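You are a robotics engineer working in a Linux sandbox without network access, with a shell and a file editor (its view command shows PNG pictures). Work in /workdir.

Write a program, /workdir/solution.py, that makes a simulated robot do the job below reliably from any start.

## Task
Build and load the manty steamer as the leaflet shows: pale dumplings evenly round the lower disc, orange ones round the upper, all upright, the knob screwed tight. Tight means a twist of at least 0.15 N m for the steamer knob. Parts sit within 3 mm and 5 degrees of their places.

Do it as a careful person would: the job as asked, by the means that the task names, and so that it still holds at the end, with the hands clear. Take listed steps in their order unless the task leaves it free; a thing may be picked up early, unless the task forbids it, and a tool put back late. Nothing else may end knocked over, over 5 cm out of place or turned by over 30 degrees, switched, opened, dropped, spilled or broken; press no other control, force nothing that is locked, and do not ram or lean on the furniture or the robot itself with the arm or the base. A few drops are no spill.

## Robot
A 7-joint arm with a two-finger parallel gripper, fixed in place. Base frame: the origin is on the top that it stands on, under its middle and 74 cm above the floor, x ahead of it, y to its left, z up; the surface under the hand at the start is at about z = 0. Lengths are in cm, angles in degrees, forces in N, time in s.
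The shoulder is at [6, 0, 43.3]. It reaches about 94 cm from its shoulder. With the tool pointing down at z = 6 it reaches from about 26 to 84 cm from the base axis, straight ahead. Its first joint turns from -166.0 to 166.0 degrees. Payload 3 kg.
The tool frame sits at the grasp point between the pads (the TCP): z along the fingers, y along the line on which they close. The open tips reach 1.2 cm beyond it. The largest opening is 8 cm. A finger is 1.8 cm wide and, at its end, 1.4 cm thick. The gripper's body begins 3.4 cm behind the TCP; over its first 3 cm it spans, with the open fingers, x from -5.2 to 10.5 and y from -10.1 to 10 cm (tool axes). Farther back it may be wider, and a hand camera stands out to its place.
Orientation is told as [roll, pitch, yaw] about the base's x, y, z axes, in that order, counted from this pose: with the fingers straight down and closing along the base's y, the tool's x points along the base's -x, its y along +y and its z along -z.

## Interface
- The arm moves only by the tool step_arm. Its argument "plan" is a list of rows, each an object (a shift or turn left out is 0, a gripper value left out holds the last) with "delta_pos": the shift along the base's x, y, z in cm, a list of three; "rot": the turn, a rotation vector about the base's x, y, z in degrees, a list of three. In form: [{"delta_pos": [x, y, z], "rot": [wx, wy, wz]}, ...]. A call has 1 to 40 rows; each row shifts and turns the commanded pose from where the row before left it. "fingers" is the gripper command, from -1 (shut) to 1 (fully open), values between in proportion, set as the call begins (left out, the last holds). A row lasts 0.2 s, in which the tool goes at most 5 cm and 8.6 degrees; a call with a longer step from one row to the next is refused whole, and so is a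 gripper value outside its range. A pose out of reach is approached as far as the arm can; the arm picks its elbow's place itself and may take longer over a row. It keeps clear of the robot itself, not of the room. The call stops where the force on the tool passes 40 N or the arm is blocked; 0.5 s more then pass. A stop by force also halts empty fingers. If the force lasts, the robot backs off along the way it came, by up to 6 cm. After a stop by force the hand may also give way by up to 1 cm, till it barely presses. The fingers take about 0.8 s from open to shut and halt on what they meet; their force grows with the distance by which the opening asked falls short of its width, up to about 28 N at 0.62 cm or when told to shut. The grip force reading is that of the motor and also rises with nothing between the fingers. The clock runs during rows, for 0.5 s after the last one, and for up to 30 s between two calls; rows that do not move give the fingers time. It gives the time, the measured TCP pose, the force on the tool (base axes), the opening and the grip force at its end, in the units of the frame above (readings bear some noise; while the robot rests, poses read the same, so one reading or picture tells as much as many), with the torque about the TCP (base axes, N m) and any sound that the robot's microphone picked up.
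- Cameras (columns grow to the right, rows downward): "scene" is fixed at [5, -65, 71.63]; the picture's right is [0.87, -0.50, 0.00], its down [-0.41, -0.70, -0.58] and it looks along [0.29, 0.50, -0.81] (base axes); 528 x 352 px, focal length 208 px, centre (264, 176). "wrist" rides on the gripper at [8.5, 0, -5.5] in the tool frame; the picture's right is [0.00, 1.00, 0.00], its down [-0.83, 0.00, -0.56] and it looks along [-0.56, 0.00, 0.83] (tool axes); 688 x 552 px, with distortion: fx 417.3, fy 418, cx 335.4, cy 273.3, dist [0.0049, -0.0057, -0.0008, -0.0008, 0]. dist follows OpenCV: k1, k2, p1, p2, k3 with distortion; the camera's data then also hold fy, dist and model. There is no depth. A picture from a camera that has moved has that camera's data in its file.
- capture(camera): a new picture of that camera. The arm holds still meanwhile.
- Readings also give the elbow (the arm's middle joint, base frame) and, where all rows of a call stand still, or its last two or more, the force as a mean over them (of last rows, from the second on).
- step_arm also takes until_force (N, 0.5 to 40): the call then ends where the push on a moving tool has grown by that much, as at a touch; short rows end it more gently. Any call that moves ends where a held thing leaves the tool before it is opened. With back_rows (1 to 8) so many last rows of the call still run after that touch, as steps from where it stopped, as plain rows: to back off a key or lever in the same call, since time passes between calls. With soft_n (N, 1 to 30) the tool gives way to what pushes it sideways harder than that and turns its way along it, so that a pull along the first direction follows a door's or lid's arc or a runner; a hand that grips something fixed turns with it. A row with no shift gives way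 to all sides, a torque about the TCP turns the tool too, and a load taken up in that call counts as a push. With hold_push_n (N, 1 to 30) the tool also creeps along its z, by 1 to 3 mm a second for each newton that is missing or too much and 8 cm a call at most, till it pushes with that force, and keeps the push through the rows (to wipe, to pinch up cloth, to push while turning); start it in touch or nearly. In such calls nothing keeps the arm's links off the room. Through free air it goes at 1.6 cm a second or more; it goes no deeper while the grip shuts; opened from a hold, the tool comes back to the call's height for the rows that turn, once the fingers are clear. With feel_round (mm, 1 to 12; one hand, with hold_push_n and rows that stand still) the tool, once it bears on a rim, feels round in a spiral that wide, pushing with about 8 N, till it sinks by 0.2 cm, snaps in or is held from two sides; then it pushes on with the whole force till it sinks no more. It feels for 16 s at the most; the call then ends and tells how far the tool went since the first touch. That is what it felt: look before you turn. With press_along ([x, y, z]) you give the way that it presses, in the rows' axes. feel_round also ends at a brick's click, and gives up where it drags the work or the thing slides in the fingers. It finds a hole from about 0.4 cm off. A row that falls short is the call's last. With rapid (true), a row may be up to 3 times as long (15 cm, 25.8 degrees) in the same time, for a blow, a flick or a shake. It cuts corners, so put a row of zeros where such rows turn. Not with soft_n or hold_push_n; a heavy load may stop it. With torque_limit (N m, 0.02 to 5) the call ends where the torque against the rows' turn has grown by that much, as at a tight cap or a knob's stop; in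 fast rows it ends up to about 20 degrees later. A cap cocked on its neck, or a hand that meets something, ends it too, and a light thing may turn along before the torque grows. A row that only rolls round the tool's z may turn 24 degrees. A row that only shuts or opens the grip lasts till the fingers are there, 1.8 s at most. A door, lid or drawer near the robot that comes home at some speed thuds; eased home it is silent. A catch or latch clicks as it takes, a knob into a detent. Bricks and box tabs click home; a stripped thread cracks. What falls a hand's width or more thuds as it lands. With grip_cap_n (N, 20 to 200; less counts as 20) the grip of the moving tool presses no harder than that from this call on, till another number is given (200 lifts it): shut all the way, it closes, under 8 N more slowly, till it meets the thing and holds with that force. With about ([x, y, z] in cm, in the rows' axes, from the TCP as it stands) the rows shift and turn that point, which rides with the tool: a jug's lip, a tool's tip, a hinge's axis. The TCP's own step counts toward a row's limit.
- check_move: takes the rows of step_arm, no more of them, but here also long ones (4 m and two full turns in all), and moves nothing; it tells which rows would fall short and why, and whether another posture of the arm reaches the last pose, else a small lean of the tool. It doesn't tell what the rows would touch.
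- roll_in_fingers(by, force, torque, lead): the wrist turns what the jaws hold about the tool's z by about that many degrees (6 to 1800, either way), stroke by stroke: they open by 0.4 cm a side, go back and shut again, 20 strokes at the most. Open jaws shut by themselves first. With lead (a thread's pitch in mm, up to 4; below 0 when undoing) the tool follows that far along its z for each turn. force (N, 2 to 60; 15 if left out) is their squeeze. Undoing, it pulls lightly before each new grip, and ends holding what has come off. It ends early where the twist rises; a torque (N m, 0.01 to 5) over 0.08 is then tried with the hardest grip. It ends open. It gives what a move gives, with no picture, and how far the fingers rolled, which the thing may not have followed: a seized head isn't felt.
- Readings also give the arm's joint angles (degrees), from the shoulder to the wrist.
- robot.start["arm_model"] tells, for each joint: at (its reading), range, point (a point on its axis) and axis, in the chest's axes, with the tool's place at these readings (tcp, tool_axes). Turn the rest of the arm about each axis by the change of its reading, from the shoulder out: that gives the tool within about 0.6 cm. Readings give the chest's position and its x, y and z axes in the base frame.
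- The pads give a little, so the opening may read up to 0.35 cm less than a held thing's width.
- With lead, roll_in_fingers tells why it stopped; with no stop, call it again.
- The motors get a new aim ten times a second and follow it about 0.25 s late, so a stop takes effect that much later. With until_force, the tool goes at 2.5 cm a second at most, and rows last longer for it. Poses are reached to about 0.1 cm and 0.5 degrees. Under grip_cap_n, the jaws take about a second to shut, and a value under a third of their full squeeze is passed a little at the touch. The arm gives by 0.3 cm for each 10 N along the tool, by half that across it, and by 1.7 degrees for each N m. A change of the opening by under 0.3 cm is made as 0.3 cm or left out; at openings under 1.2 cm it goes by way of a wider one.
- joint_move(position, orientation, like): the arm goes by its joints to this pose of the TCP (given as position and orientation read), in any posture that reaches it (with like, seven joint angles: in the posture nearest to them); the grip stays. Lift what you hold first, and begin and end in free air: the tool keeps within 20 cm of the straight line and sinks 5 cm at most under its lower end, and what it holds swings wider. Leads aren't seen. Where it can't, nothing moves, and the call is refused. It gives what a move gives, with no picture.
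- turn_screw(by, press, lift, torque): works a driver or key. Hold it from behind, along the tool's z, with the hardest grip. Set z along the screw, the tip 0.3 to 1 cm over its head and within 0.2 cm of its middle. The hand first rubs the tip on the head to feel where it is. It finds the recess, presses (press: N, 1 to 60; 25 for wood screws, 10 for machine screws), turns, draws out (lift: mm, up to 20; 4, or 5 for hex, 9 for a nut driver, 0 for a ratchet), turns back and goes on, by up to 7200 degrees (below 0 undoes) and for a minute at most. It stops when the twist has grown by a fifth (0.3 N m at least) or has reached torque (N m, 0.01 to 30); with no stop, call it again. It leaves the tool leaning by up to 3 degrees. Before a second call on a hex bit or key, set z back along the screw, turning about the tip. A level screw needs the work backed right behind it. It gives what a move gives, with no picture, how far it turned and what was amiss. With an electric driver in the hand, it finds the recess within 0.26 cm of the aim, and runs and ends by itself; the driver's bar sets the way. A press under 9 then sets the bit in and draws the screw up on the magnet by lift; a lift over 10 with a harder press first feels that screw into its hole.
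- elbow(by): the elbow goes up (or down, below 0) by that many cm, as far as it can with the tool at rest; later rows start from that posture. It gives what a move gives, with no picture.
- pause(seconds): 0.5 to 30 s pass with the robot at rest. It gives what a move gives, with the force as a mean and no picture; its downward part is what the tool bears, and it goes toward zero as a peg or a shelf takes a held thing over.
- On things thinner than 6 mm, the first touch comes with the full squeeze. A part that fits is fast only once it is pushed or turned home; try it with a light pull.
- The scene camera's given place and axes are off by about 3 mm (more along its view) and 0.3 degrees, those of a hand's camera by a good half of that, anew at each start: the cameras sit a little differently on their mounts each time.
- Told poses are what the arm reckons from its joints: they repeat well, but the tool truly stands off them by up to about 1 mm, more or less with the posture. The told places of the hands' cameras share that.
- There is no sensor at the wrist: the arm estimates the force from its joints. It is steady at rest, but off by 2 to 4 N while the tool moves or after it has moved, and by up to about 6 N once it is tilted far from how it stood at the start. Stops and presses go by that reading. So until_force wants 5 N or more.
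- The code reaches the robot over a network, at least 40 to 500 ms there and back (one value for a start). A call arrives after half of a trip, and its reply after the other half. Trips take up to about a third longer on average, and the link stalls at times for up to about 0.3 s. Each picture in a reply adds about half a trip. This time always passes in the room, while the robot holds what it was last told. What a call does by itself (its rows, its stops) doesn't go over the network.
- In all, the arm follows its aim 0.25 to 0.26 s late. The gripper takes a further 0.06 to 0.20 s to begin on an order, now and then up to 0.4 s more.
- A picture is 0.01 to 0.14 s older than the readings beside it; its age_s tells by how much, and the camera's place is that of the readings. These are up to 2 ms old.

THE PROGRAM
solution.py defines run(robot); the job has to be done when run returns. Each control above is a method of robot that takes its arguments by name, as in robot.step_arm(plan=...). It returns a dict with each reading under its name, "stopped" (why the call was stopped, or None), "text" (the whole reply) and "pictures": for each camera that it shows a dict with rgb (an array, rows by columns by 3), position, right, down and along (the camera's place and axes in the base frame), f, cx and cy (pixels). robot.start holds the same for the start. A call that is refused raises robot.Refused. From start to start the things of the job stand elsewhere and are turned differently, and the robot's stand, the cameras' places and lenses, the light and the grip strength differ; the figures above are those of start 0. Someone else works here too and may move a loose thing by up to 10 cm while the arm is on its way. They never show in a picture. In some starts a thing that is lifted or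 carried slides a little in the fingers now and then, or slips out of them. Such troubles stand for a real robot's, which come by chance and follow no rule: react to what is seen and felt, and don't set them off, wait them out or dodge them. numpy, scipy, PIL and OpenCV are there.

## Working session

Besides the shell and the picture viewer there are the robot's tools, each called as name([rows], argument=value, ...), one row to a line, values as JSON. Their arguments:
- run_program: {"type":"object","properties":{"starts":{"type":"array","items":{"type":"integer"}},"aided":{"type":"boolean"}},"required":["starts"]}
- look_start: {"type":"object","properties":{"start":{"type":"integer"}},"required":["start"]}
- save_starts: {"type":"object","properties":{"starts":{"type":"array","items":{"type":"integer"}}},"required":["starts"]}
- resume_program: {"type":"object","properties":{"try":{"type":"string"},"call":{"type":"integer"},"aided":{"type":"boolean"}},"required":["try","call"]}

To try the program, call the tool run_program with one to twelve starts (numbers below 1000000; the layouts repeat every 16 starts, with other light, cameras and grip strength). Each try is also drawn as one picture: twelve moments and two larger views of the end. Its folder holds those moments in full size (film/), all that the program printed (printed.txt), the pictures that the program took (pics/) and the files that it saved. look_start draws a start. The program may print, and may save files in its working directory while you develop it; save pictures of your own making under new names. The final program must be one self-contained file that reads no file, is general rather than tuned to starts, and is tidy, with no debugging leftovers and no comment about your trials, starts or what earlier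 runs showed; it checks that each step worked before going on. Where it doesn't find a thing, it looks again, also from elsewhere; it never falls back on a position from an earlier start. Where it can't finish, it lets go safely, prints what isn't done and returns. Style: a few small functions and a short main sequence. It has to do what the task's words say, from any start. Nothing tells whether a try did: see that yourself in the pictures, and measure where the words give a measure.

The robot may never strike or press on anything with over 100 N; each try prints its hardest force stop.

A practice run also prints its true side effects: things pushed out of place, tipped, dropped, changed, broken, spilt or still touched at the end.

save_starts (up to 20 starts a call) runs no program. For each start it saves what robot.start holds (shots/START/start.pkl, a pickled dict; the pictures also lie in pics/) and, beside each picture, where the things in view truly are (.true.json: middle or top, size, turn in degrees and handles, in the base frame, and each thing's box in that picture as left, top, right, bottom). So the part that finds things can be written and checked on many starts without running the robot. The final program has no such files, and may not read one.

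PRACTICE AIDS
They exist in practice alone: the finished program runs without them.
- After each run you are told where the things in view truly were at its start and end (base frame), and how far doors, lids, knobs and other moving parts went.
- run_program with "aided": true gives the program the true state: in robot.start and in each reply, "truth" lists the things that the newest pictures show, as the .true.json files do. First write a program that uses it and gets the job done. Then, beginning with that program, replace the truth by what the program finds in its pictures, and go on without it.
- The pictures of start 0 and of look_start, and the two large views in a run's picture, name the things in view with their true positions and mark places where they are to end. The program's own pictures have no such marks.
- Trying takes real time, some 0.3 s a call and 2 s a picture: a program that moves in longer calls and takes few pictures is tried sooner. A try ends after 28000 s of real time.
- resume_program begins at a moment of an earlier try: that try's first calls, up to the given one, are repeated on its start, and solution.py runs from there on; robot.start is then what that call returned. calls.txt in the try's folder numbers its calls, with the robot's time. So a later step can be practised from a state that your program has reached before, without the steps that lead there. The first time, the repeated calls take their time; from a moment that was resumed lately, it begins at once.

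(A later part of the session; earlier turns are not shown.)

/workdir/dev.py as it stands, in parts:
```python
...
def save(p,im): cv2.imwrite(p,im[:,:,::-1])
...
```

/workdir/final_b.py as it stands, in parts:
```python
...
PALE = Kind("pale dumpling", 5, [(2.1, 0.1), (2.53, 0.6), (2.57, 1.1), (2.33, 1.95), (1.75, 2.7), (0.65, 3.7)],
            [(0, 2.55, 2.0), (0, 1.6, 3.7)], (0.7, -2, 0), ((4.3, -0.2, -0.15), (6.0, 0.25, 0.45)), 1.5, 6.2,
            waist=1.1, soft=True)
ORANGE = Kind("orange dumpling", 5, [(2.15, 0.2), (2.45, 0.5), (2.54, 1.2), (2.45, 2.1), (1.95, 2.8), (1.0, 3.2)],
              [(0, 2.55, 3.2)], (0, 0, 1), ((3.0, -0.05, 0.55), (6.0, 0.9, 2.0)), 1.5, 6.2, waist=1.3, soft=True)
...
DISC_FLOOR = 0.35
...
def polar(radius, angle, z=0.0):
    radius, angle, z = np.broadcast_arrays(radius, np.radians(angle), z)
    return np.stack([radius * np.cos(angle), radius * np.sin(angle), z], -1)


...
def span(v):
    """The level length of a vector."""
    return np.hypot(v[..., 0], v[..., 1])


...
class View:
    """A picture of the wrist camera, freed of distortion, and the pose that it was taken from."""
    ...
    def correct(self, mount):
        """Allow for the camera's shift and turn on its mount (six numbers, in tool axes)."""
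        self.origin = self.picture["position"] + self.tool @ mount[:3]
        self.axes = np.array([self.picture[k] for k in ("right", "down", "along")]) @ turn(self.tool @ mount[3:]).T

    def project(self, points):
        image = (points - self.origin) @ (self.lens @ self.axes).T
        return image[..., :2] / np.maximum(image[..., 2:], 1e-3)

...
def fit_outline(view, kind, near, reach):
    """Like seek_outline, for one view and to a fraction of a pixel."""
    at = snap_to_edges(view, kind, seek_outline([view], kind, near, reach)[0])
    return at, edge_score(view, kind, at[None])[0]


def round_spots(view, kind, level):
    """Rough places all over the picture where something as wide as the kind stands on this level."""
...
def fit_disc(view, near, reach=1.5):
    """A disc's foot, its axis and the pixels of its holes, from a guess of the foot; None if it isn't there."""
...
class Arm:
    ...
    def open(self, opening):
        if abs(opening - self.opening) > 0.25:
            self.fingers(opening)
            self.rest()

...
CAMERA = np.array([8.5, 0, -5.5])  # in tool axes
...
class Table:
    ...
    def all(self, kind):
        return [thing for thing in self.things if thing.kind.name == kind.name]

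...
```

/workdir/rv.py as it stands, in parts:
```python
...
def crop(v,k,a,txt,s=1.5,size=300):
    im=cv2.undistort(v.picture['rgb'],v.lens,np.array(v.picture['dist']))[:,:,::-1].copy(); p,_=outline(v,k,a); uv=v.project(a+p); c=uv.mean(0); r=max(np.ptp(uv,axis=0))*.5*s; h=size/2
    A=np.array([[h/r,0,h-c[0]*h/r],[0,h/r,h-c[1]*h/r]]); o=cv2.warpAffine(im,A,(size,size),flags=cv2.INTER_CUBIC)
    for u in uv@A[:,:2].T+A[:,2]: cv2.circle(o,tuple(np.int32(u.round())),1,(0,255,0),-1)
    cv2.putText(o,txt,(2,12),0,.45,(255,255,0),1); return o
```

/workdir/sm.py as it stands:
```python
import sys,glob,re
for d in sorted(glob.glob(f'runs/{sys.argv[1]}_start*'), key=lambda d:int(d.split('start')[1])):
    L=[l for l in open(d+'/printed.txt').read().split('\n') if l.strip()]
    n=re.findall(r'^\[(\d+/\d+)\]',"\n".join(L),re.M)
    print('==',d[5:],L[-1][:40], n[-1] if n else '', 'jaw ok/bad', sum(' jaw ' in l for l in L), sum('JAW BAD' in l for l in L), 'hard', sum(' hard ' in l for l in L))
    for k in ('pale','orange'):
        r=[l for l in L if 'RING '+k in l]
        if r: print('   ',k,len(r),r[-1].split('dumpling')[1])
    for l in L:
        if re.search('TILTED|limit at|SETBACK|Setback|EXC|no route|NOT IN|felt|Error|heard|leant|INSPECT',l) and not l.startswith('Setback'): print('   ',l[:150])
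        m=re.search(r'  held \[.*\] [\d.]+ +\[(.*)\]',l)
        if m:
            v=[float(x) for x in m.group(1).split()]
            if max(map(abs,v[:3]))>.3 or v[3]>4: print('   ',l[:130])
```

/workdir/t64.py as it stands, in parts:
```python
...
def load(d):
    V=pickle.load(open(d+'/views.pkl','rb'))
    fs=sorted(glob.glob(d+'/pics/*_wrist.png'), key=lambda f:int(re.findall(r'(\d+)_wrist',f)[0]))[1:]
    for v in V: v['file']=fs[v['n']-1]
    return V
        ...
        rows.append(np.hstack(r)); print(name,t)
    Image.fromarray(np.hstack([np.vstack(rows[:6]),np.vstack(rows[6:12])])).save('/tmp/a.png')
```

```bash
cd /workdir && cat > chk.py <<'EOF'
"""Measure the rings in a run's own overhead pictures."""
import sys, glob, json, re
from PIL import Image, ImageDraw
exec(open('final_b.py').read())
np.set_printoptions(precision=2, suppress=True, linewidth=200)
def load(f):
    p = json.load(open(f[:-4] + '.json')); p = {k: np.array(v) if isinstance(v, list) else v for k, v in p.items()}
    p['rgb'] = np.array(Image.open(f).convert('RGB'))
    y, z = p['right'], -0.56 * p['down'] + 0.83 * p['along']; z /= np.linalg.norm(z); tool = np.c_[np.cross(y, z), y, z]
    return View(p, p['position'] - tool @ CAMERA, tool, 8.0, np.zeros(6))
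def ring(points, mid):
    best = min((np.array([span(mid + polar(6.2, ph + 72 * np.arange(5)) - p).min() for p in points]) for ph in np.arange(0, 72, .1)), key=lambda e: (e ** 2).sum())
    return best
dirs = sorted(glob.glob(f'runs/{sys.argv[1]}_start*'), key=lambda d: int(d.split('start')[1]))
im = Image.new('RGB', (6 * 260, 260 * 2 * ((len(dirs) + 5) // 6)))
for n, d in enumerate(dirs):
    fs = sorted(glob.glob(d + '/pics/*_wrist.png'), key=lambda f: int(re.findall(r'(\d+)_wrist', f)[0]))
    tops = [(f, json.load(open(f[:-4] + '.json'))) for f in fs]
    out = []
    for row, (kind, seat) in enumerate(((PALE, 2.2), (ORANGE, 7.8))):
        # the overhead looks: camera straight down, at the height used for this disc
        c = [f for f, p in tops if p['along'][2] < -0.999 and abs(p['position'][2] - (seat + 16 + 9.3)) < 0.6]
        v = load(c[-1]); foot, axis, _ = fit_disc(v, np.r_[v.origin[:2], seat], 2.0)
        mid = np.r_[foot[:2], seat + DISC_FLOOR]
        spots = [s for s in round_spots(v, kind, mid[2]) if 4 < span(s - mid) < 8.5]
        fits = sorted((fit_outline(v, kind, s, 1.0) for s in spots), key=lambda f: -f[1]); P = []
        for at, sc in fits:
            if all(span(at - q) > 3 for q, _ in P): P.append((at, sc))
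        P = P[:5]
        out.append(f"{kind.name[:4]} n={len(P)} score>={min(s for _, s in P):.2f} off {ring([p for p, _ in P], mid)}")
        u = v.project(mid[None])[0]; r = 215
        p = Image.open(c[-1]).crop((u[0] - r, u[1] - r, u[0] + r, u[1] + r)).resize((260, 260)); ImageDraw.Draw(p).text((3, 3), d.split('start')[1], fill=(255, 255, 0))
        im.paste(p, (n % 6 * 260, (n // 6 * 2 + row) * 260))
    print(d.split('start')[1], ' | '.join(out), flush=True)
im.save('/tmp/a.png')
EOF
python chk.py 069
cat > ringtrue.py <<'EOF'
import sys, numpy as np
def chk(name, mid, pts):
    mid, pts = np.array(mid), np.array(pts); best = None
    for ph in np.arange(0, 72, .1):
        a = np.radians(ph + 72 * np.arange(5)); s = mid + 6.2 * np.c_[np.cos(a), np.sin(a)]
        e = np.linalg.norm(pts[:, None] - s, axis=2).min(1)
        if best is None or (e ** 2).sum() < (best ** 2).sum(): best = e
    print(name, best.round(2), 'max', best.max().round(2))
EOF
python - <<'EOF'
from ringtrue import *
chk(2011,(54.7,-17.0),[(59.8,-20.5),(52.9,-23.0),(48.4,-17.1),(59.7,-13.2),(52.7,-11.2)])
chk(2124,(55.5,-17.6),[(61.4,-19.7),(55.4,-23.7),(52.1,-12.5),(59.3,-12.7),(49.6,-19.3)])
chk(2237,(56.5,-18.0),[(56.3,-24.1),(50.6,-19.8),(62.3,-20.1),(60.3,-13.2),(53.0,-13.0)])
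chk(2351,(50.6,24.7),[(56.2,27.4),(49.9,30.9),(47.6,19.3),(54.8,20.2),(44.5,26.0)])
chk(2464,(52.7,-18.4),[(57.7,-22.0),(50.7,-24.3),(46.5,-18.5),(57.6,-14.9),(50.8,-12.7)])
chk(2577,(55.1,-16.1),[(60.3,-19.5),(60.0,-12.2),(49.0,-16.4),(53.4,-22.1),(52.8,-10.3)])
chk(2690,(52.7,27.0),[(58.5,29.3),(52.2,33.2),(46.7,28.4),(56.7,22.3),(49.4,21.7)])
chk(2803,(53.8,24.2),[(59.7,26.1),(57.5,19.2),(50.2,19.2),(53.8,30.2),(48.0,26.0)])
chk(2916,(48.1,21.6),[(53.9,23.3),(51.5,16.5),(44.2,16.8),(48.3,27.6),(42.3,23.7)])
chk(3029,(55.6,-17.2),[(60.8,-20.4),(54.2,-23.1),(49.5,-17.8),(60.2,-13.2),(53.1,-11.5)])
chk(3142,(56.4,-18.8),[(61.8,-21.6),(60.9,-14.4),(53.7,-13.3),(55.3,-24.9),(50.3,-19.7)])
chk(3255,(41.1,-3.6),[(47.2,-4.8),(41.9,-9.7),(35.6,-6.3),(44.1,1.8),(36.7,0.9)])
EOF
```

```text
2011 pale n=5 score>=0.74 off [0.09 0.03 0.03 0.07 0.13] | oran n=5 score>=0.88 off [0.09 0.11 0.12 0.08 0.07]
2124 pale n=5 score>=0.79 off [0.08 0.06 0.08 0.03 0.08] | oran n=5 score>=0.83 off [0.13 0.1  0.24 0.05 0.07]
2237 pale n=5 score>=0.83 off [0.05 0.08 0.09 0.05 0.07] | oran n=5 score>=0.87 off [0.11 0.08 0.09 0.07 0.1 ]
2351 pale n=5 score>=0.31 off [0.63 0.62 0.57 0.58 2.5 ] | oran n=5 score>=0.88 off [0.07 0.04 0.08 0.05 0.07]
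2464 pale n=5 score>=0.80 off [0.1  0.03 0.14 0.11 0.02] | oran n=5 score>=0.89 off [0.12 0.03 0.07 0.05 0.14]
2577 pale n=5 score>=0.71 off [0.1  0.1  0.02 0.14 0.01] | oran n=5 score>=0.92 off [0.08 0.05 0.17 0.09 0.12]
2690 pale n=5 score>=0.80 off [0.03 0.11 0.06 0.07 0.09] | oran n=5 score>=0.85 off [0.06 0.1  0.11 0.07 0.15]
2803 pale n=5 score>=0.77 off [0.03 0.1  0.08 0.02 0.04] | oran n=5 score>=0.87 off [0.2  0.09 0.12 0.06 0.08]
2916 pale n=5 score>=0.79 off [0.08 0.16 0.13 0.09 0.06] | oran n=5 score>=0.79 off [0.14 0.05 0.03 0.13 0.08]
3029 pale n=5 score>=0.67 off [0.06 0.09 0.03 0.19 0.09] | oran n=5 score>=0.88 off [0.12 0.14 0.15 0.02 0.04]
3142 pale n=5 score>=0.71 off [0.07 0.08 0.02 0.08 0.08] | oran n=5 score>=0.85 off [0.09 0.08 0.17 0.07 0.02]
3255 pale n=5 score>=0.72 off [0.07 0.05 0.12 0.1  0.01] | oran n=5 score>=0.89 off [0.07 0.16 0.09 0.06 0.06]
2011 [0.04 0.07 0.11 0.08 0.07] max 0.11
2124 [0.06 0.13 0.1  0.01 0.06] max 0.13
2237 [0.1  0.07 0.05 0.11 0.12] max 0.12
2351 [0.1  0.06 0.03 0.05 0.1 ] max 0.1
2464 [0.04 0.09 0.09 0.19 0.19] max 0.19
2577 [0.01 0.07 0.09 0.08 0.1 ] max 0.1
2690 [0.08 0.04 0.07 0.03 0.05] max 0.08
2803 [0.05 0.03 0.04 0.2  0.14] max 0.2
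2916 [0.17 0.07 0.1  0.2  0.04] max 0.2
3029 [0.12 0.14 0.09 0.1  0.07] max 0.14
3142 [0.12 0.09 0.07 0.06 0.04] max 0.12
3255 [0.08 0.05 0.09 0.07 0.12] max 0.12
```

View /tmp/a.png

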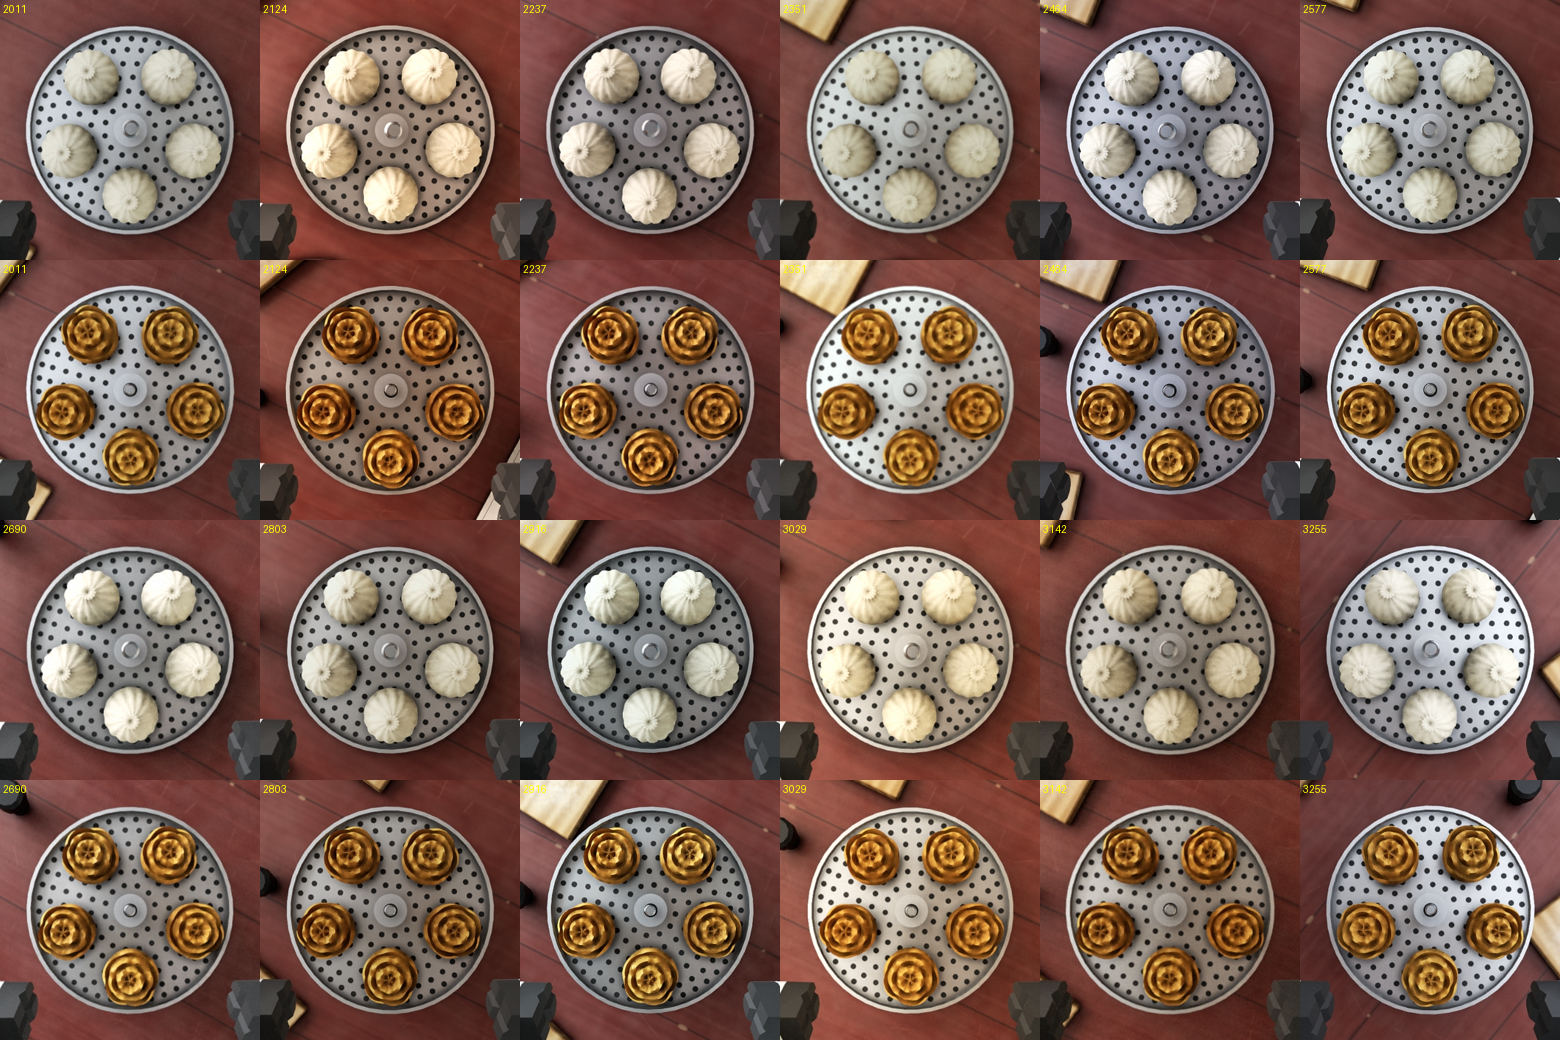

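```bash
cd /workdir && python - <<'EOF'
s=open('chk.py').read()
s=s.replace("spots = [s for s in round_spots(v, kind, mid[2]) if 4 < span(s - mid) < 8.5]","spots = mid + polar(6.2, np.arange(0, 360, 15))")
open('chk.py','w').write(s)
EOF
python chk.py 069 | cut -c1-130
python - <<'EOF'
import glob
from PIL import Image, ImageDraw
dirs = sorted(glob.glob('runs/069_start*'), key=lambda d: int(d.split('start')[1]))
im = Image.new('RGB', (4*400, 3*267))
for n,d in enumerate(dirs):
    p = Image.open(sorted(glob.glob(d+'/film/*.png'))[-1]).convert('RGB').resize((400,267)); ImageDraw.Draw(p).text((3,3), d.split('start')[1], fill=(255,0,0)); im.paste(p,(n%4*400,n//4*267))
im.save('/tmp/b.png')
EOF
```

```text
2011 pale n=5 score>=0.74 off [0.08 0.03 0.02 0.07 0.12] | oran n=5 score>=0.88 off [0.09 0.11 0.09 0.11 0.07]
2124 pale n=5 score>=0.79 off [0.08 0.06 0.08 0.03 0.08] | oran n=5 score>=0.85 off [0.11 0.09 0.23 0.03 0.16]
2237 pale n=5 score>=0.83 off [0.05 0.07 0.09 0.05 0.07] | oran n=5 score>=0.89 off [0.05 0.13 0.09 0.12 0.08]
2351 pale n=5 score>=0.70 off [0.05 0.05 0.09 0.08 0.08] | oran n=5 score>=0.88 off [0.06 0.04 0.07 0.03 0.05]
2464 pale n=5 score>=0.80 off [0.11 0.04 0.14 0.1  0.03] | oran n=5 score>=0.89 off [0.1  0.05 0.03 0.03 0.17]
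2577 pale n=5 score>=0.71 off [0.11 0.11 0.01 0.15 0.01] | oran n=5 score>=0.92 off [0.05 0.08 0.17 0.09 0.14]
2690 pale n=5 score>=0.80 off [0.03 0.11 0.05 0.07 0.09] | oran n=5 score>=0.87 off [0.09 0.06 0.02 0.22 0.14]
2803 pale n=5 score>=0.77 off [0.03 0.1  0.08 0.02 0.03] | oran n=5 score>=0.87 off [0.15 0.08 0.13 0.06 0.1 ]
2916 pale n=5 score>=0.79 off [0.07 0.17 0.14 0.09 0.06] | oran n=5 score>=0.81 off [0.13 0.02 0.12 0.05 0.09]
3029 pale n=5 score>=0.67 off [0.06 0.1  0.03 0.19 0.09] | oran n=5 score>=0.89 off [0.12 0.14 0.13 0.03 0.03]
3142 pale n=5 score>=0.72 off [0.06 0.08 0.02 0.08 0.07] | oran n=5 score>=0.86 off [0.08 0.11 0.18 0.06 0.03]
3255 pale n=5 score>=0.72 off [0.08 0.05 0.11 0.11 0.01] | oran n=5 score>=0.89 off [0.08 0.17 0.04 0.09 0.06]
```

View /tmp/b.png

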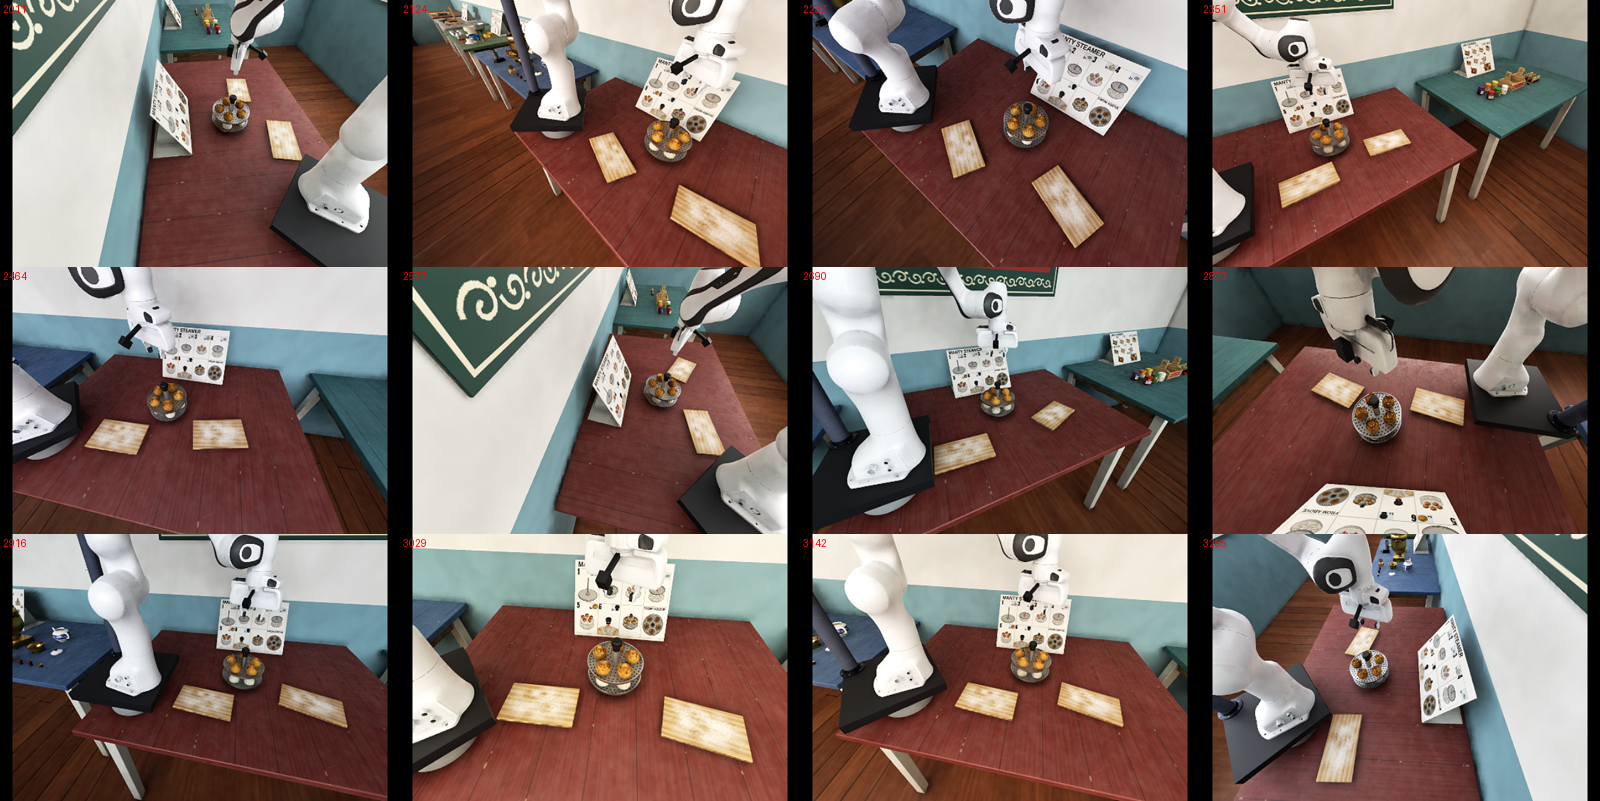

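```bash
cd /workdir && cat src/[a-z]_*.py > solution.py
```

```text
(no output)
```

run_program(starts=[2237,2803,2351,2124,2690], aided=true)

```text
start 2237: the program ran to its end; ended at 1952 s after 967 calls; force stops 0; side effects: none; picture: runs/070_start2237/film.png
truly, at the start (base frame, cm): steamer stand middle [56.5, -17.9, 7.4], turned -40.0 degrees; steamer disc middle [40.4, 2.0, 2.8], turned -67.0 degrees; meat dumpling middle [21.4, -15.1, 3.1], turned -75.0 degrees; meat dumpling middle [23.4, -23.4, 3.1], turned -25.0 degrees; meat dumpling middle [25.9, -31.8, 3.1], turned 25.0 degrees; meat dumpling middle [29.3, -17.4, 3.1], turned 75.0 degrees; meat dumpling middle [31.4, -25.8, 3.1], turned 125.0 degrees; steamer disc middle [82.7, -34.1, 2.8], turned -44.0 degrees; pumpkin dumpling middle [59.6, -44.2, 2.8], turned -66.0 degrees; pumpkin dumpling middle [62.9, -52.2, 2.8], turned -16.0 degrees; pumpkin dumpling middle [66.7, -60.0, 2.8], turned 34.0 degrees; pumpkin dumpling middle [67.8, -45.3, 2.8], turned 84.0 degrees; pumpkin dumpling middle [71.2, -53.3, 2.8], turned 134.0 degrees; steamer knob middle [53.2, -37.7, 1.9], turned -21.0 degrees; meat dumpling board middle [26.8, -22.5, 0.6], turned -75.0 degrees
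truly, at the end (base frame, cm): steamer disc middle [56.5, -18.0, 5.0], turned -98.0 degrees; meat dumpling middle [56.3, -24.1, 4.4], turned 29.0 degrees; steamer disc middle [56.5, -18.0, 10.6], turned 15.0 degrees; pumpkin dumpling middle [56.2, -24.3, 9.7], turned -118.0 degrees; pumpkin dumpling middle [50.6, -19.8, 9.7], turned -9.0 degrees; pumpkin dumpling middle [62.3, -20.1, 9.7], turned -138.0 degrees; pumpkin dumpling middle [60.3, -13.2, 9.7], turned 83.0 degrees; pumpkin dumpling middle [53.0, -12.9, 9.7], turned 126.0 degrees; steamer knob middle [56.5, -18.0, 15.2], turned -40.0 degrees; steamer leaflet middle [86.0, -3.4, 13.3], turned -47.0 degrees; meat dumpling board middle [26.8, -22.5, 0.6], turned -75.0 degrees

start 2803: the program ran to its end; ended at 1918 s after 1116 calls; force stops 0; side effects: none; picture: runs/070_start2803/film.png
truly, at the start (base frame, cm): steamer stand middle [53.9, 24.1, 7.4], turned -28.0 degrees; steamer disc middle [22.9, 33.1, 2.8], turned -2.0 degrees; meat dumpling middle [18.6, 9.1, 3.1], turned -9.0 degrees; meat dumpling middle [27.0, 7.6, 3.1], turned 41.0 degrees; meat dumpling middle [35.7, 6.6, 3.1], turned 91.0 degrees; meat dumpling middle [23.9, 15.5, 3.1], turned 141.0 degrees; meat dumpling middle [32.5, 14.1, 3.1], turned -169.0 degrees; steamer disc middle [81.9, 35.5, 2.8], turned 14.0 degrees; pumpkin dumpling middle [71.1, 9.3, 2.8], turned -16.0 degrees; pumpkin dumpling middle [79.3, 6.8, 2.8], turned 34.0 degrees; pumpkin dumpling middle [87.7, 4.7, 2.8], turned 84.0 degrees; pumpkin dumpling middle [77.1, 15.0, 2.8], turned 134.0 degrees; pumpkin dumpling middle [85.5, 12.5, 2.8], turned -176.0 degrees; steamer knob middle [58.1, 8.3, 1.9], turned -9.0 degrees; meat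 dumpling board middle [27.6, 11.2, 0.6], turned -9.0 degrees
truly, at the end (base frame, cm): steamer disc middle [53.7, 24.1, 5.0], turned -50.0 degrees; steamer disc middle [53.7, 24.0, 10.6], turned 60.0 degrees; pumpkin dumpling middle [59.2, 26.5, 9.7], turned -4.0 degrees; pumpkin dumpling middle [53.0, 30.1, 9.7], turned 107.0 degrees; pumpkin dumpling middle [47.6, 25.3, 9.7], turned 65.0 degrees; pumpkin dumpling middle [57.8, 19.5, 9.7], turned 139.0 degrees; pumpkin dumpling middle [50.6, 18.8, 9.7], turned -80.0 degrees; steamer knob middle [53.7, 24.1, 15.2], turned -30.0 degrees; steamer leaflet middle [44.7, 56.9, 13.3], turned 6.0 degrees; meat dumpling board middle [27.6, 11.2, 0.6], turned -9.0 degrees; pumpkin dumpling board middle [80.3, 10.3, 0.6], turned -16.0 degrees

start 2351: the program ran to its end; ended at 1869 s after 1029 calls; force stops 0; side effects: none; picture: runs/070_start2351/film.png
truly, at the start (base frame, cm): steamer stand middle [50.5, 24.7, 7.4], turned 1.0 degrees; steamer disc middle [28.3, 27.5, 2.8], turned 6.0 degrees; meat dumpling middle [25.9, 1.8, 3.1], turned 1.0 degrees; meat dumpling middle [34.5, 1.8, 3.1], turned 51.0 degrees; meat dumpling middle [43.2, 2.2, 3.1], turned 101.0 degrees; meat dumpling middle [30.1, 9.0, 3.1], turned 151.0 degrees; meat dumpling middle [38.8, 9.0, 3.1], turned -159.0 degrees; steamer disc middle [72.4, 35.9, 2.8], turned -13.0 degrees; pumpkin dumpling middle [69.8, 8.5, 2.8], turned -7.0 degrees; pumpkin dumpling middle [78.3, 7.3, 2.8], turned 43.0 degrees; pumpkin dumpling middle [86.9, 6.5, 2.8], turned 93.0 degrees; pumpkin dumpling middle [74.9, 15.0, 2.8], turned 143.0 degrees; pumpkin dumpling middle [83.5, 13.9, 2.8], turned -167.0 degrees; steamer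 knob middle [51.8, 5.2, 1.9], turned 30.0 degrees; steamer leaflet middle [52.0, 59.2, 13.3], turned 0.0 degrees; meat dumpling board middle [34.5, 5.4, 0.6], turned 1.0 degrees
truly, at the end (base frame, cm): steamer disc middle [50.5, 24.7, 5.0], turned -29.0 degrees; meat dumpling middle [54.8, 20.3, 4.4], turned 26.0 degrees; meat dumpling middle [47.7, 19.3, 4.4], turned 38.0 degrees; steamer disc middle [50.5, 24.7, 10.6], turned 7.0 degrees; pumpkin dumpling middle [56.1, 27.5, 9.7], turned 5.0 degrees; pumpkin dumpling middle [54.8, 20.3, 9.7], turned 115.0 degrees; pumpkin dumpling middle [47.7, 19.3, 9.7], turned 110.0 degrees; pumpkin dumpling middle [49.6, 30.9, 9.7], turned -175.0 degrees; pumpkin dumpling middle [44.4, 25.8, 9.7], turned -140.0 degrees; steamer knob middle [50.5, 24.7, 15.2], turned 16.0 degrees; meat dumpling board middle [34.5, 5.4, 0.6], turned 1.0 degrees; steamer leaflet middle [52.0, 59.2, 13.3], turned 0.0 degrees; pumpkin dumpling board middle [78.7, 10.8, 0.6], turned -7.0 degrees

start 2124: the program ran to its end; ended at 1840 s after 1089 calls; force stops 0; side effects: none; picture: runs/070_start2124/film.png
truly, at the start (base frame, cm): steamer stand middle [55.4, -17.5, 7.4], turned -39.0 degrees; steamer disc middle [41.1, 3.4, 2.8], turned -50.0 degrees; meat dumpling middle [22.2, -14.7, 3.1], turned -70.0 degrees; meat dumpling middle [24.9, -22.9, 3.1], turned -20.0 degrees; meat dumpling middle [28.1, -31.0, 3.1], turned 30.0 degrees; meat dumpling middle [30.4, -16.4, 3.1], turned 80.0 degrees; meat dumpling middle [33.2, -24.6, 3.1], turned 130.0 degrees; steamer disc middle [76.6, -31.8, 2.8], turned -44.0 degrees; pumpkin dumpling middle [52.7, -47.8, 2.8], turned -34.0 degrees; pumpkin dumpling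 middle [59.7, -52.8, 2.8], turned 16.0 degrees; pumpkin dumpling middle [67.1, -57.4, 2.8], turned 66.0 degrees; pumpkin dumpling middle [60.2, -44.3, 2.8], turned 116.0 degrees; pumpkin dumpling middle [67.4, -49.3, 2.8], turned 166.0 degrees; steamer knob middle [50.5, -34.3, 1.9], turned -29.0 degrees; meat dumpling board middle [28.3, -21.7, 0.6], turned -70.0 degrees; pumpkin dumpling board middle [61.7, -49.8, 0.6], turned -34.0 degrees
truly, at the end (base frame, cm): steamer disc middle [55.5, -17.6, 5.0], turned -76.0 degrees; meat dumpling middle [55.4, -23.6, 4.4], turned 27.0 degrees; meat dumpling middle [49.7, -19.2, 4.4], turned 39.0 degrees; steamer disc middle [55.5, -17.5, 10.6], turned -14.0 degrees; pumpkin dumpling middle [61.2, -19.7, 9.7], turned -36.0 degrees; pumpkin dumpling middle [59.4, -12.7, 9.7], turned 53.0 degrees; pumpkin dumpling middle [52.1, -12.4, 9.7], turned 55.0 degrees; pumpkin dumpling middle [55.2, -23.7, 9.7], turned 94.0 degrees; pumpkin dumpling middle [49.6, -19.3, 9.7], turned -104.0 degrees; steamer knob middle [55.5, -17.5, 15.2], turned -43.0 degrees; steamer leaflet middle [69.3, 7.9, 13.3], turned -48.0 degrees; meat dumpling board middle [28.3, -21.7, 0.6], turned -70.0 degrees

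start 2690: the program ran to its end; ended at 1639 s after 1004 calls; force stops 0; side effects: none; picture: runs/070_start2690/film.png
truly, at the start (base frame, cm): steamer stand middle [52.9, 26.9, 7.4], turned 31.0 degrees; steamer disc middle [24.0, 28.4, 2.8], turned 19.0 degrees; meat dumpling middle [18.1, -0.1, 3.1], turned -2.0 degrees; meat dumpling middle [26.7, -0.6, 3.1], turned 48.0 degrees; meat dumpling middle [35.4, -0.7, 3.1], turned 98.0 degrees; meat dumpling middle [22.7, 6.8, 3.1], turned 148.0 degrees; meat dumpling middle [31.4, 6.4, 3.1], turned -162.0 degrees; steamer disc middle [77.0, 37.2, 2.8], turned 2.0 degrees; pumpkin dumpling middle [73.8, 3.0, 2.8], turned 21.0 degrees; pumpkin dumpling middle [81.9, 5.9, 2.8], turned 71.0 degrees; pumpkin dumpling middle [89.9, 9.3, 2.8], turned 121.0 degrees; pumpkin dumpling middle [75.3, 11.2, 2.8], turned 171.0 degrees; pumpkin dumpling middle [83.5, 14.2, 2.8], turned -139.0 degrees; steamer knob middle [48.5, 7.3, 1.9], turned -30.0 degrees; meat dumpling board middle [26.9, 3.0, 0.6], turned -2.0 degrees
truly, at the end (base frame, cm): steamer disc middle [52.7, 27.1, 5.0], turned -33.0 degrees; meat dumpling middle [56.7, 22.5, 4.4], turned 11.0 degrees; meat dumpling middle [49.6, 21.8, 4.4], turned 1.0 degrees; meat dumpling middle [46.7, 28.5, 4.3], turned -57.0 degrees; steamer disc middle [52.7, 27.1, 10.6], turned 33.0 degrees; pumpkin dumpling middle [58.5, 29.6, 9.7], turned 2.0 degrees; pumpkin dumpling middle [56.8, 22.5, 9.7], turned 115.0 degrees; pumpkin dumpling middle [49.6, 21.9, 9.7], turned -170.0 degrees; pumpkin dumpling middle [52.2, 33.2, 9.7], turned 134.0 degrees; pumpkin dumpling middle [46.6, 28.5, 9.7], turned -116.0 degrees; steamer knob middle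 [52.7, 27.1, 15.2], turned -49.0 degrees; steamer leaflet middle [52.0, 59.2, 13.3], turned 0.0 degrees
```

```bash
cd /workdir && cp final_b.py solution.py; python sm.py 070; for s in 2237 2803; do echo == $s; grep -E 'JAW BAD| jaw ' runs/070_start$s/printed.txt | sed 's/   */ /g' | cut -c1-135; done
```

```text
== 070_start2124 The steamer is built and loaded, and its 1085/81 jaw ok/bad 12 8 hard 2
    pale 6  [0.14 0.08 0.07 0.12 0.05] [0.19, 0.17, 0.16, 0.15, 0.09]
    orange 8  [0.13 0.11 0.05 0.11 0.14] [0.14, 0.03, 0.19, 0.02, 0.06]
== 070_start2237 The steamer is built and loaded, and its 963/72 jaw ok/bad 12 2 hard 2
    pale 6  [0.01 0.11 0.1  0.05 0.16] [0.06, 0.14, 0.11, 0.15, 0.15]
    orange 7  [0.12 0.04 0.14 0.05 0.07] [0.11, 0.06, 0.13, 0.01, 0.06]
== 070_start2351 The steamer is built and loaded, and its 1025/78 jaw ok/bad 12 3 hard 2
    pale 6  [0.05 0.06 0.11 0.05 0.06] [0.12, 0.02, 0.16, 0.13, 0.02]
    orange 8  [0.06 0.08 0.13 0.1  0.01] [0.12, 0.13, 0.12, 0.1, 0.07]
    [847/71]      held [] 0  [  0.02   0.04  -0.33   0.   113.  ]
== 070_start2690 The steamer is built and loaded, and its 1000/77 jaw ok/bad 12 3 hard 2
    pale 7  [0.05 0.06 0.03 0.06 0.12] [0.08, 0.07, 0.04, 0.16, 0.13]
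    orange 7  [0.07 0.07 0.09 0.16 0.07] [0.19, 0.06, 0.05, 0.13, 0.14]
    [333/38] no route [('pale dumpling', array([18.03,  0.07,  1.2 ]))]
== 070_start2803 The steamer is built and loaded, and its 1112/82 jaw ok/bad 14 4 hard 2
    pale 6  [0.03 0.08 0.06 0.05 0.03] [0.07, 0.06, 0.1, 0.06, 0.04]
    orange 10  [0.09 0.05 0.12 0.17 0.12] [0.1, 0.14, 0.04, 0.04, 0.13]
== 2237
[63/17] jaw 5.27 (5.28, 0.2) (5.02, 1.4) (5.02, 1.3) (5.02, 1.5) (4.76, 1.2) (4.76, 0.9) (4.76, 1.2) (4.76, 0.9) (4.76, 0.6)
[153/25] jaw 5.27 (5.3, 0.0) (5.02, 0.6) (5.02, 0.1) (5.02, 0.5) (4.76, 2.0) (4.76, 0.8) (4.76, 1.3) (4.76, 1.4) (4.76, 1.3)
[208/28] jaw 5.27 (5.25, 0.1) (4.99, 0.4) (4.97, 0.0) (4.97, 0.2) (4.73, 0.9) (4.71, 1.1) (4.71, 1.0) (4.71, 1.4) (4.71, 1.2)
[263/31] jaw 5.27 (5.3, 0.0) (5.02, 0.7) (5.02, 0.1) (5.02, 0.2) (4.76, 1.2) (4.76, 1.1) (4.76, 1.4) (4.76, 0.8) (4.76, 0.9)
[308/34] JAW BAD 5.27 (5.3, 0.1) (5.02, 0.1) (5.02, 0.3) (5.02, 0.4) (4.24, 9.6)
[335/35] jaw 5.22 (5.38, 0.1) (5.77, 0.1) (5.17, 0.0) (4.91, 1.0) (4.89, 0.8) (4.89, 0.5) (4.68, 1.9) (4.65, 1.7) (4.65, 1.4)
[390/38] jaw 5.27 (5.41, 0.1) (5.8, 0.1) (5.3, 0.1) (5.02, 0.5) (5.02, 0.5) (5.02, 0.2) (4.76, 1.4) (4.76, 1.0) (4.76, 0.6)
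[484/48] jaw 5.27 (5.3, 0.0) (5.02, 0.2) (5.02, 0.6) (5.02, 0.8) (4.81, 1.3) (4.76, 1.4) (4.76, 1.0) (4.76, 0.9) (4.76, 1.8)
[539/51] jaw 5.27 (5.3, 0.0) (5.02, 0.8) (5.02, 0.6) (5.02, 0.5) (4.81, 1.5) (4.78, 0.8) (4.78, 1.2) (4.78, 1.0) (4.78, 0.8)
[600/54] jaw 5.27 (5.33, 0.1) (5.72, 0.1) (5.33, 0.0) (5.72, 0.1) (5.33, 0.1) (5.72, 0.1) (5.33, 0.0) (5.04, 0.6) (5.04, 0.0)
[649/57] JAW BAD 5.27 (5.36, 0.0) (5.77, 0.0) (5.25, 0.2) (4.99, 0.5) (4.99, 0.3) (4.99, 0.9) (4.24, 10.7)
[674/58] jaw 5.22 (5.25, 0.1) (4.97, 0.8) (4.97, 0.7) (4.97, 0.8) (4.76, 1.4) (4.76, 1.3) (4.76, 1.8) (4.76, 1.1) (4.76, 1.7)
[728/61] jaw 5.27 (5.25, 0.0) (4.99, 1.0) (4.99, 1.2) (4.99, 0.6) (4.78, 1.7) (4.76, 1.1) (4.76, 0.9) (4.76, 1.7) (4.76, 1.4)
[785/64] jaw 5.27 (5.41, 0.1) (5.8, 0.1) (5.3, 0.1) (5.04, 0.7) (5.04, 1.4) (5.04, 0.8) (4.78, 1.5) (4.78, 1.5) (4.78, 0.8)
== 2803
[107/24] JAW BAD 5.27 (5.3, 0.0) (5.0, 0.2) (5.0, 0.3) (5.0, 0.2) (4.73, 0.4) (4.73, 0.9) (4.73, 0.7) (4.73, 0.7) (4.73, 0.5)
[132/25] jaw 5.22 (5.24, 0.1) (4.93, 0.3) (4.93, 0.1) (4.93, 0.1) (4.59, 1.9) (4.59, 0.8) (4.59, 1.4) (4.59, 1.8) (4.59, 1.5)
[187/28] jaw 5.27 (5.24, 0.0) (4.96, 0.3) (4.96, 0.3) (4.96, 0.7) (4.62, 1.5) (4.62, 1.0) (4.62, 1.9) (4.62, 1.6) (4.62, 1.2)
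[240/31] jaw 5.27 (5.3, 0.0) (5.0, 0.6) (5.0, 0.1) (5.0, 0.4) (4.66, 1.7) (4.66, 1.7) (4.66, 2.1) (4.66, 1.5) (4.66, 1.5)
[293/34] jaw 5.27 (5.27, 0.1) (4.96, 0.2) (4.96, 0.1) (4.96, 0.5) (4.62, 2.4) (4.62, 1.4) (4.62, 1.5) (4.62, 1.7) (4.62, 1.9)
[348/37] jaw 5.27 (5.3, 0.1) (5.03, 0.8) (5.0, 0.7) (5.0, 0.6) (4.66, 2.0) (4.66, 1.6) (4.66, 1.3) (4.66, 2.0) (4.66, 1.6)
[435/47] JAW BAD 5.27 (5.3, 0.0) (5.03, 0.5) (5.03, 0.4) (5.03, 0.4) (4.18, 7.8)
[452/48] JAW BAD 5.22 (5.24, 0.0) (4.96, 0.5) (4.96, 0.2) (4.96, 0.8) (4.11, 11.0)
[477/49] jaw 5.18 (5.17, 0.1) (4.9, 1.3) (4.9, 0.8) (4.9, 0.4) (4.73, 0.9) (4.73, 0.9) (4.66, 1.2) (4.69, 1.1) (4.69, 1.2)
[531/52] jaw 5.27 (5.3, 0.0) (5.03, 1.0) (5.03, 0.0) (5.0, 0.4) (4.69, 2.1) (4.66, 1.4) (4.66, 1.7) (4.66, 1.4) (4.66, 1.4)
[584/55] jaw 5.27 (5.3, 0.1) (5.07, 0.8) (5.07, 1.6) (5.07, 0.6) (4.79, 1.3) (4.79, 1.3) (4.79, 1.8) (4.79, 1.0) (4.79, 1.1)
[637/58] jaw 5.27 (5.24, 0.0) (4.93, 0.5) (4.93, 0.8) (4.93, 0.5) (4.73, 0.1) (4.76, 0.9) (4.76, 1.4) (4.76, 1.0) (4.76, 1.4)
[690/61] jaw 5.27 (5.27, 0.0) (5.0, 1.7) (5.0, 1.8) (5.0, 1.0) (4.66, 2.1) (4.66, 1.6) (4.66, 1.3) (4.66, 1.9) (4.66, 1.9)
[743/64] jaw 5.27 (5.27, 0.0) (5.0, 0.4) (5.0, 0.0) (5.0, 0.6) (4.73, 0.8) (4.73, 0.7) (4.73, 1.0) (4.73, 1.1) (4.73, 1.0)
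[796/67] jaw 5.27 (5.3, 0.0) (5.03, 0.3) (5.03, 0.7) (5.03, 0.5) (4.76, 1.2) (4.76, 1.1) (4.76, 1.2) (4.76, 1.2) (4.76, 1.0)
[851/70] jaw 5.27 (5.27, 0.1) (4.96, 0.5) (4.96, 0.1) (4.96, 0.4) (4.62, 2.0) (4.62, 1.9) (4.62, 1.5) (4.62, 0.7) (4.62, 1.0)
[907/73] JAW BAD 5.27 (5.3, 0.0) (5.0, 0.6) (5.0, 0.1) (5.0, 0.6) (4.83, 0.6) (4.83, 0.6) (4.83, 0.6) (4.83, 0.8) (4.83, 0.7)
[932/74] jaw 5.22 (5.24, 0.1) (4.96, 0.5) (4.96, 0.7) (4.96, 0.8) (4.69, 0.7) (4.69, 0.9) (4.69, 0.8) (4.69, 0.8) (4.69, 0.5)
```

```bash
cd /workdir && cat > t72.py <<'EOF'
import sys, glob, re, json
for s in sys.argv[1:]:
    d = f'runs/069_start{s}'
    fs = sorted(glob.glob(d + '/pics/*_wrist.png'), key=lambda f: int(re.findall(r'(\d+)_wrist', f)[0]))
    caps = [int(l.split()[0]) for l in open(d + '/calls.txt') if 'capture' in l]
    P = [json.load(open(f[:-4] + '.json'))['position'] for f in fs[1:]]
    print(s, ' '.join(f"{c}" + ('^' if p[2] > 45 else f"({p[0]:.0f},{p[1]:.0f},{p[2]:.0f})") for c, p in zip(caps, P) if c > 40))
EOF
python t72.py 2237 2124 2690 2803
```

```text
2237 48(66,-60,19) 97(56,-18,32) 103(42,-3,19) 112(41,0,32) 115(57,-18,32) 118(57,-18,30) 125(55,-23,21) 131(56,-18,28) 139(27,-21,14) 155(27,-21,14) 174(27,-21,14) 207(47,-5,12) 219(56,-18,28) 227(34,-36,14) 246(34,-36,14) 263(34,-36,14) 280(34,-36,14) 287(56,-18,37) 290^ 292^ 294^ 296^ 298^ 300^ 302^ 304^ 306^ 308^ 310^ 312^ 315(17,-39,27) 319(43,-18,27) 323(30,-28,32) 327(56,-18,28) 335(30,-39,14) 366(42,-23,12) 377(56,-18,28) 385(34,-22,14) 403(34,-22,14) 420(34,-22,14) 437(34,-22,14) 473(66,-6,17) 484(56,-18,28) 492(35,-27,14) 519(35,-27,14) 536(34,-27,14) 570(56,-34,12) 581(56,-18,28) 589(29,-26,10) 624(72,-24,9) 635(57,-18,28) 641(57,-17,32) 647(79,-35,19) 658(82,-34,32) 661(57,-17,32) 663(57,-17,30) 668(55,-22,27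) 674(56,-18,33) 682(36,-38,16) 698(35,-38,16) 732(56,-17,19) 745(56,-18,33) 753(49,-44,14) 770(49,-44,14) 802(55,-34,16) 815(56,-18,33) 823(55,-34,21) 837(55,-35,21) 873(55,-34,16) 886(56,-18,33) 894(64,-50,17) 911(64,-50,17) 930(64,-50,17) 944(64,-50,17) 957(64,-50,17) 971(56,-18,37) 974^ 976^ 978^ 980^ 982^ 984^ 986^ 988^ 990^ 992^ 994^ 996^ 999(56,-18,33) 1007(69,-35,14) 1047(65,-5,21) 1060(56,-18,33) 1068(55,-45,14) 1104(41,-22,16) 1116(56,-18,33) 1124(62,-44,10) 1158(48,-4,13) 1171(56,-18,33) 1179(40,-22,21) 1212(41,-22,16) 1225(56,-18,33) 1231(50,-12,28) 1237(49,-31,16) 1250(50,-12,26) 1261(48,-15,29) 1307(48,-15,29) 1351(49,-15,29)
2124 46(56,-17,32) 52(43,-2,19) 62(42,2,32) 65(56,-17,32) 69(56,-18,30) 72(56,-18,30) 78(55,-23,21) 84(56,-17,28) 92(31,-21,14) 106(31,-21,14) 129(31,-21,14) 163(46,-5,12) 176(55,-17,28) 184(37,-34,14) 215(41,-23,12) 227(55,-17,28) 235(28,-33,14) 269(55,-33,12) 280(56,-18,28) 288(57,-36,13) 322(57,-34,10) 335(55,-18,28) 343(22,-19,15) 377(52,-18,18) 390(56,-18,28) 398(34,-19,12) 415(34,-20,12) 448(71,-22,15) 461(55,-18,28) 467(56,-16,32) 473(74,-35,19) 494(56,-17,37) 497^ 499^ 501^ 503^ 505^ 507^ 509^ 511^ 513^ 515^ 517^ 519^ 522(55,-18,28) 528(50,-24,28) 534(69,-39,17) 543(70,-39,28) 546(50,-24,28) 550(50,-24,26) 555(50,-24,25) 561(56,-18,33) 569(44,-48,15) 603(53,-16,17) 616(55,-18,33) 624(53,-49,15) 655(55,-20,22) 666(55,-18,33) 674(49,-59,12) 708(54,-34,14) 719(56,-18,33) 727(59,-43,14) 744(59,-43,14) 779(41,-22,16) 791(56,-18,33) 799(59,-47,10) 832(47,-4,13) 843(56,-18,33) 851(56,-18,24) 885(56,-18,19) 898(55,-18,33) 906(40,-22,21) 940(41,-22,16) 953(56,-18,33) 959(51,-25,28) 965(45,-40,16) 977(51,-25,26) 993(48,-15,29) 1034(48,-15,29) 1080(48,-15,29)
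2690 46(53,27,32) 52(29,26,19) 63(26,28,32) 66(53,27,32) 69(53,27,30) 75(56,22,21) 81(53,27,28) 89(38,10,14) 96(53,27,37) 99^ 101^ 103^ 105^ 107^ 109^ 111^ 113^ 115^ 117^ 119^ 121^ 124(33,0,32) 128(53,27,28) 140(42,-5,14) 171(37,29,17) 182(53,27,28) 190(42,9,14) 224(47,13,12) 235(53,27,28) 243(39,-6,11) 268(39,-6,11) 299(60,40,19) 310(53,27,28) 318(23,7,18) 353(55,25,17) 366(53,27,28) 374(32,2,8) 418(53,27,28) 426(38,31,13) 448(37,31,12) 482(66,35,17) 493(53,27,28) 499(52,28,32) 505(77,33,19) 516(77,37,32) 519(52,28,32) 523(52,28,30) 528(55,24,27) 534(53,27,33) 542(69,-1,17) 576(52,27,19) 589(53,27,33) 597(57,30,25) 631(54,28,21) 642(53,27,33) 650(69,11,17) 684(52,28,19) 696(53,27,33) 704(77,-3,14) 720(77,-3,14) 754(54,24,16) 767(53,27,33) 775(73,12,14) 809(46,13,16) 822(53,27,33) 830(45,13,21) 864(46,13,16) 877(53,27,33) 885(45,12,21) 919(46,13,16) 930(53,27,33) 938(91,9,18) 952(91,9,18) 987(51,26,21) 1000(53,27,33) 1006(50,19,28) 1012(42,1,16) 1031(53,27,37) 1034^ 1036^ 1038^ 1040^ 1042^ 1044^ 1046^ 1048^ 1050^ 1052^ 1054^ 1056^ 1059(51,-9,25) 1063(45,24,26) 1067(48,8,31) 1071(53,27,33) 1077(47,33,28) 1083(45,16,16) 1094(47,33,26) 1105(45,23,29) 1146(45,23,29) 1187(45,23,29)
2803 45(54,24,32) 51(28,32,19) 62(25,33,32) 65(54,24,32) 69(54,24,30) 75(57,19,21) 81(54,24,28) 89(46,4,14) 96(54,24,37) 99^ 101^ 103^ 105^ 107^ 109^ 111^ 113^ 115^ 117^ 119^ 121^ 124(33,8,32) 128(54,24,28) 136(33,15,18) 169(52,22,17) 182(54,24,28) 190(34,8,18) 221(51,24,17) 234(54,24,28) 242(24,16,18) 276(55,22,17) 288(54,24,28) 296(36,16,12) 330(54,40,15) 342(54,24,28) 350(20,9,19) 385(57,25,28) 398(54,24,28) 404(56,22,32) 410(80,36,20) 419(83,35,32) 422(56,22,32) 426(56,22,30) 428(56,22,30) 433(53,25,27) 439(54,24,33) 447(65,8,17) 464(65,8,17) 480(65,8,17) 526(54,24,37) 529^ 531^ 533^ 535^ 537^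 539^ 541^ 543^ 545^ 547^ 549^ 551^ 554(74,-7,27) 558(69,26,27) 562(59,-7,23) 566(54,24,33) 574(82,12,14) 591(82,12,14) 608(82,12,14) 625(82,12,14) 642(82,13,14) 676(67,32,16) 688(54,24,33) 696(73,22,15) 731(55,22,17) 744(54,24,33) 752(54,24,24) 786(55,23,19) 799(54,24,33) 807(81,10,18) 841(55,25,20) 854(54,24,33) 862(55,24,24) 887(55,24,24) 921(55,23,19) 934(54,24,33) 942(54,24,24) 961(54,24,24) 995(55,23,19) 1006(54,24,33) 1014(75,15,14) 1049(38,26,16) 1060(54,24,33) 1068(54,24,24) 1102(54,23,19) 1115(54,24,33) 1123(91,6,18) 1158(54,24,20) 1170(54,24,33) 1178(54,24,24) 1211(55,25,19) 1224(54,24,33) 1230(61,20,28) 1236(64,2,16) 1249(61,20,26) 1260(46,20,29) 1301(46,20,29) 1347(46,20,29)
```

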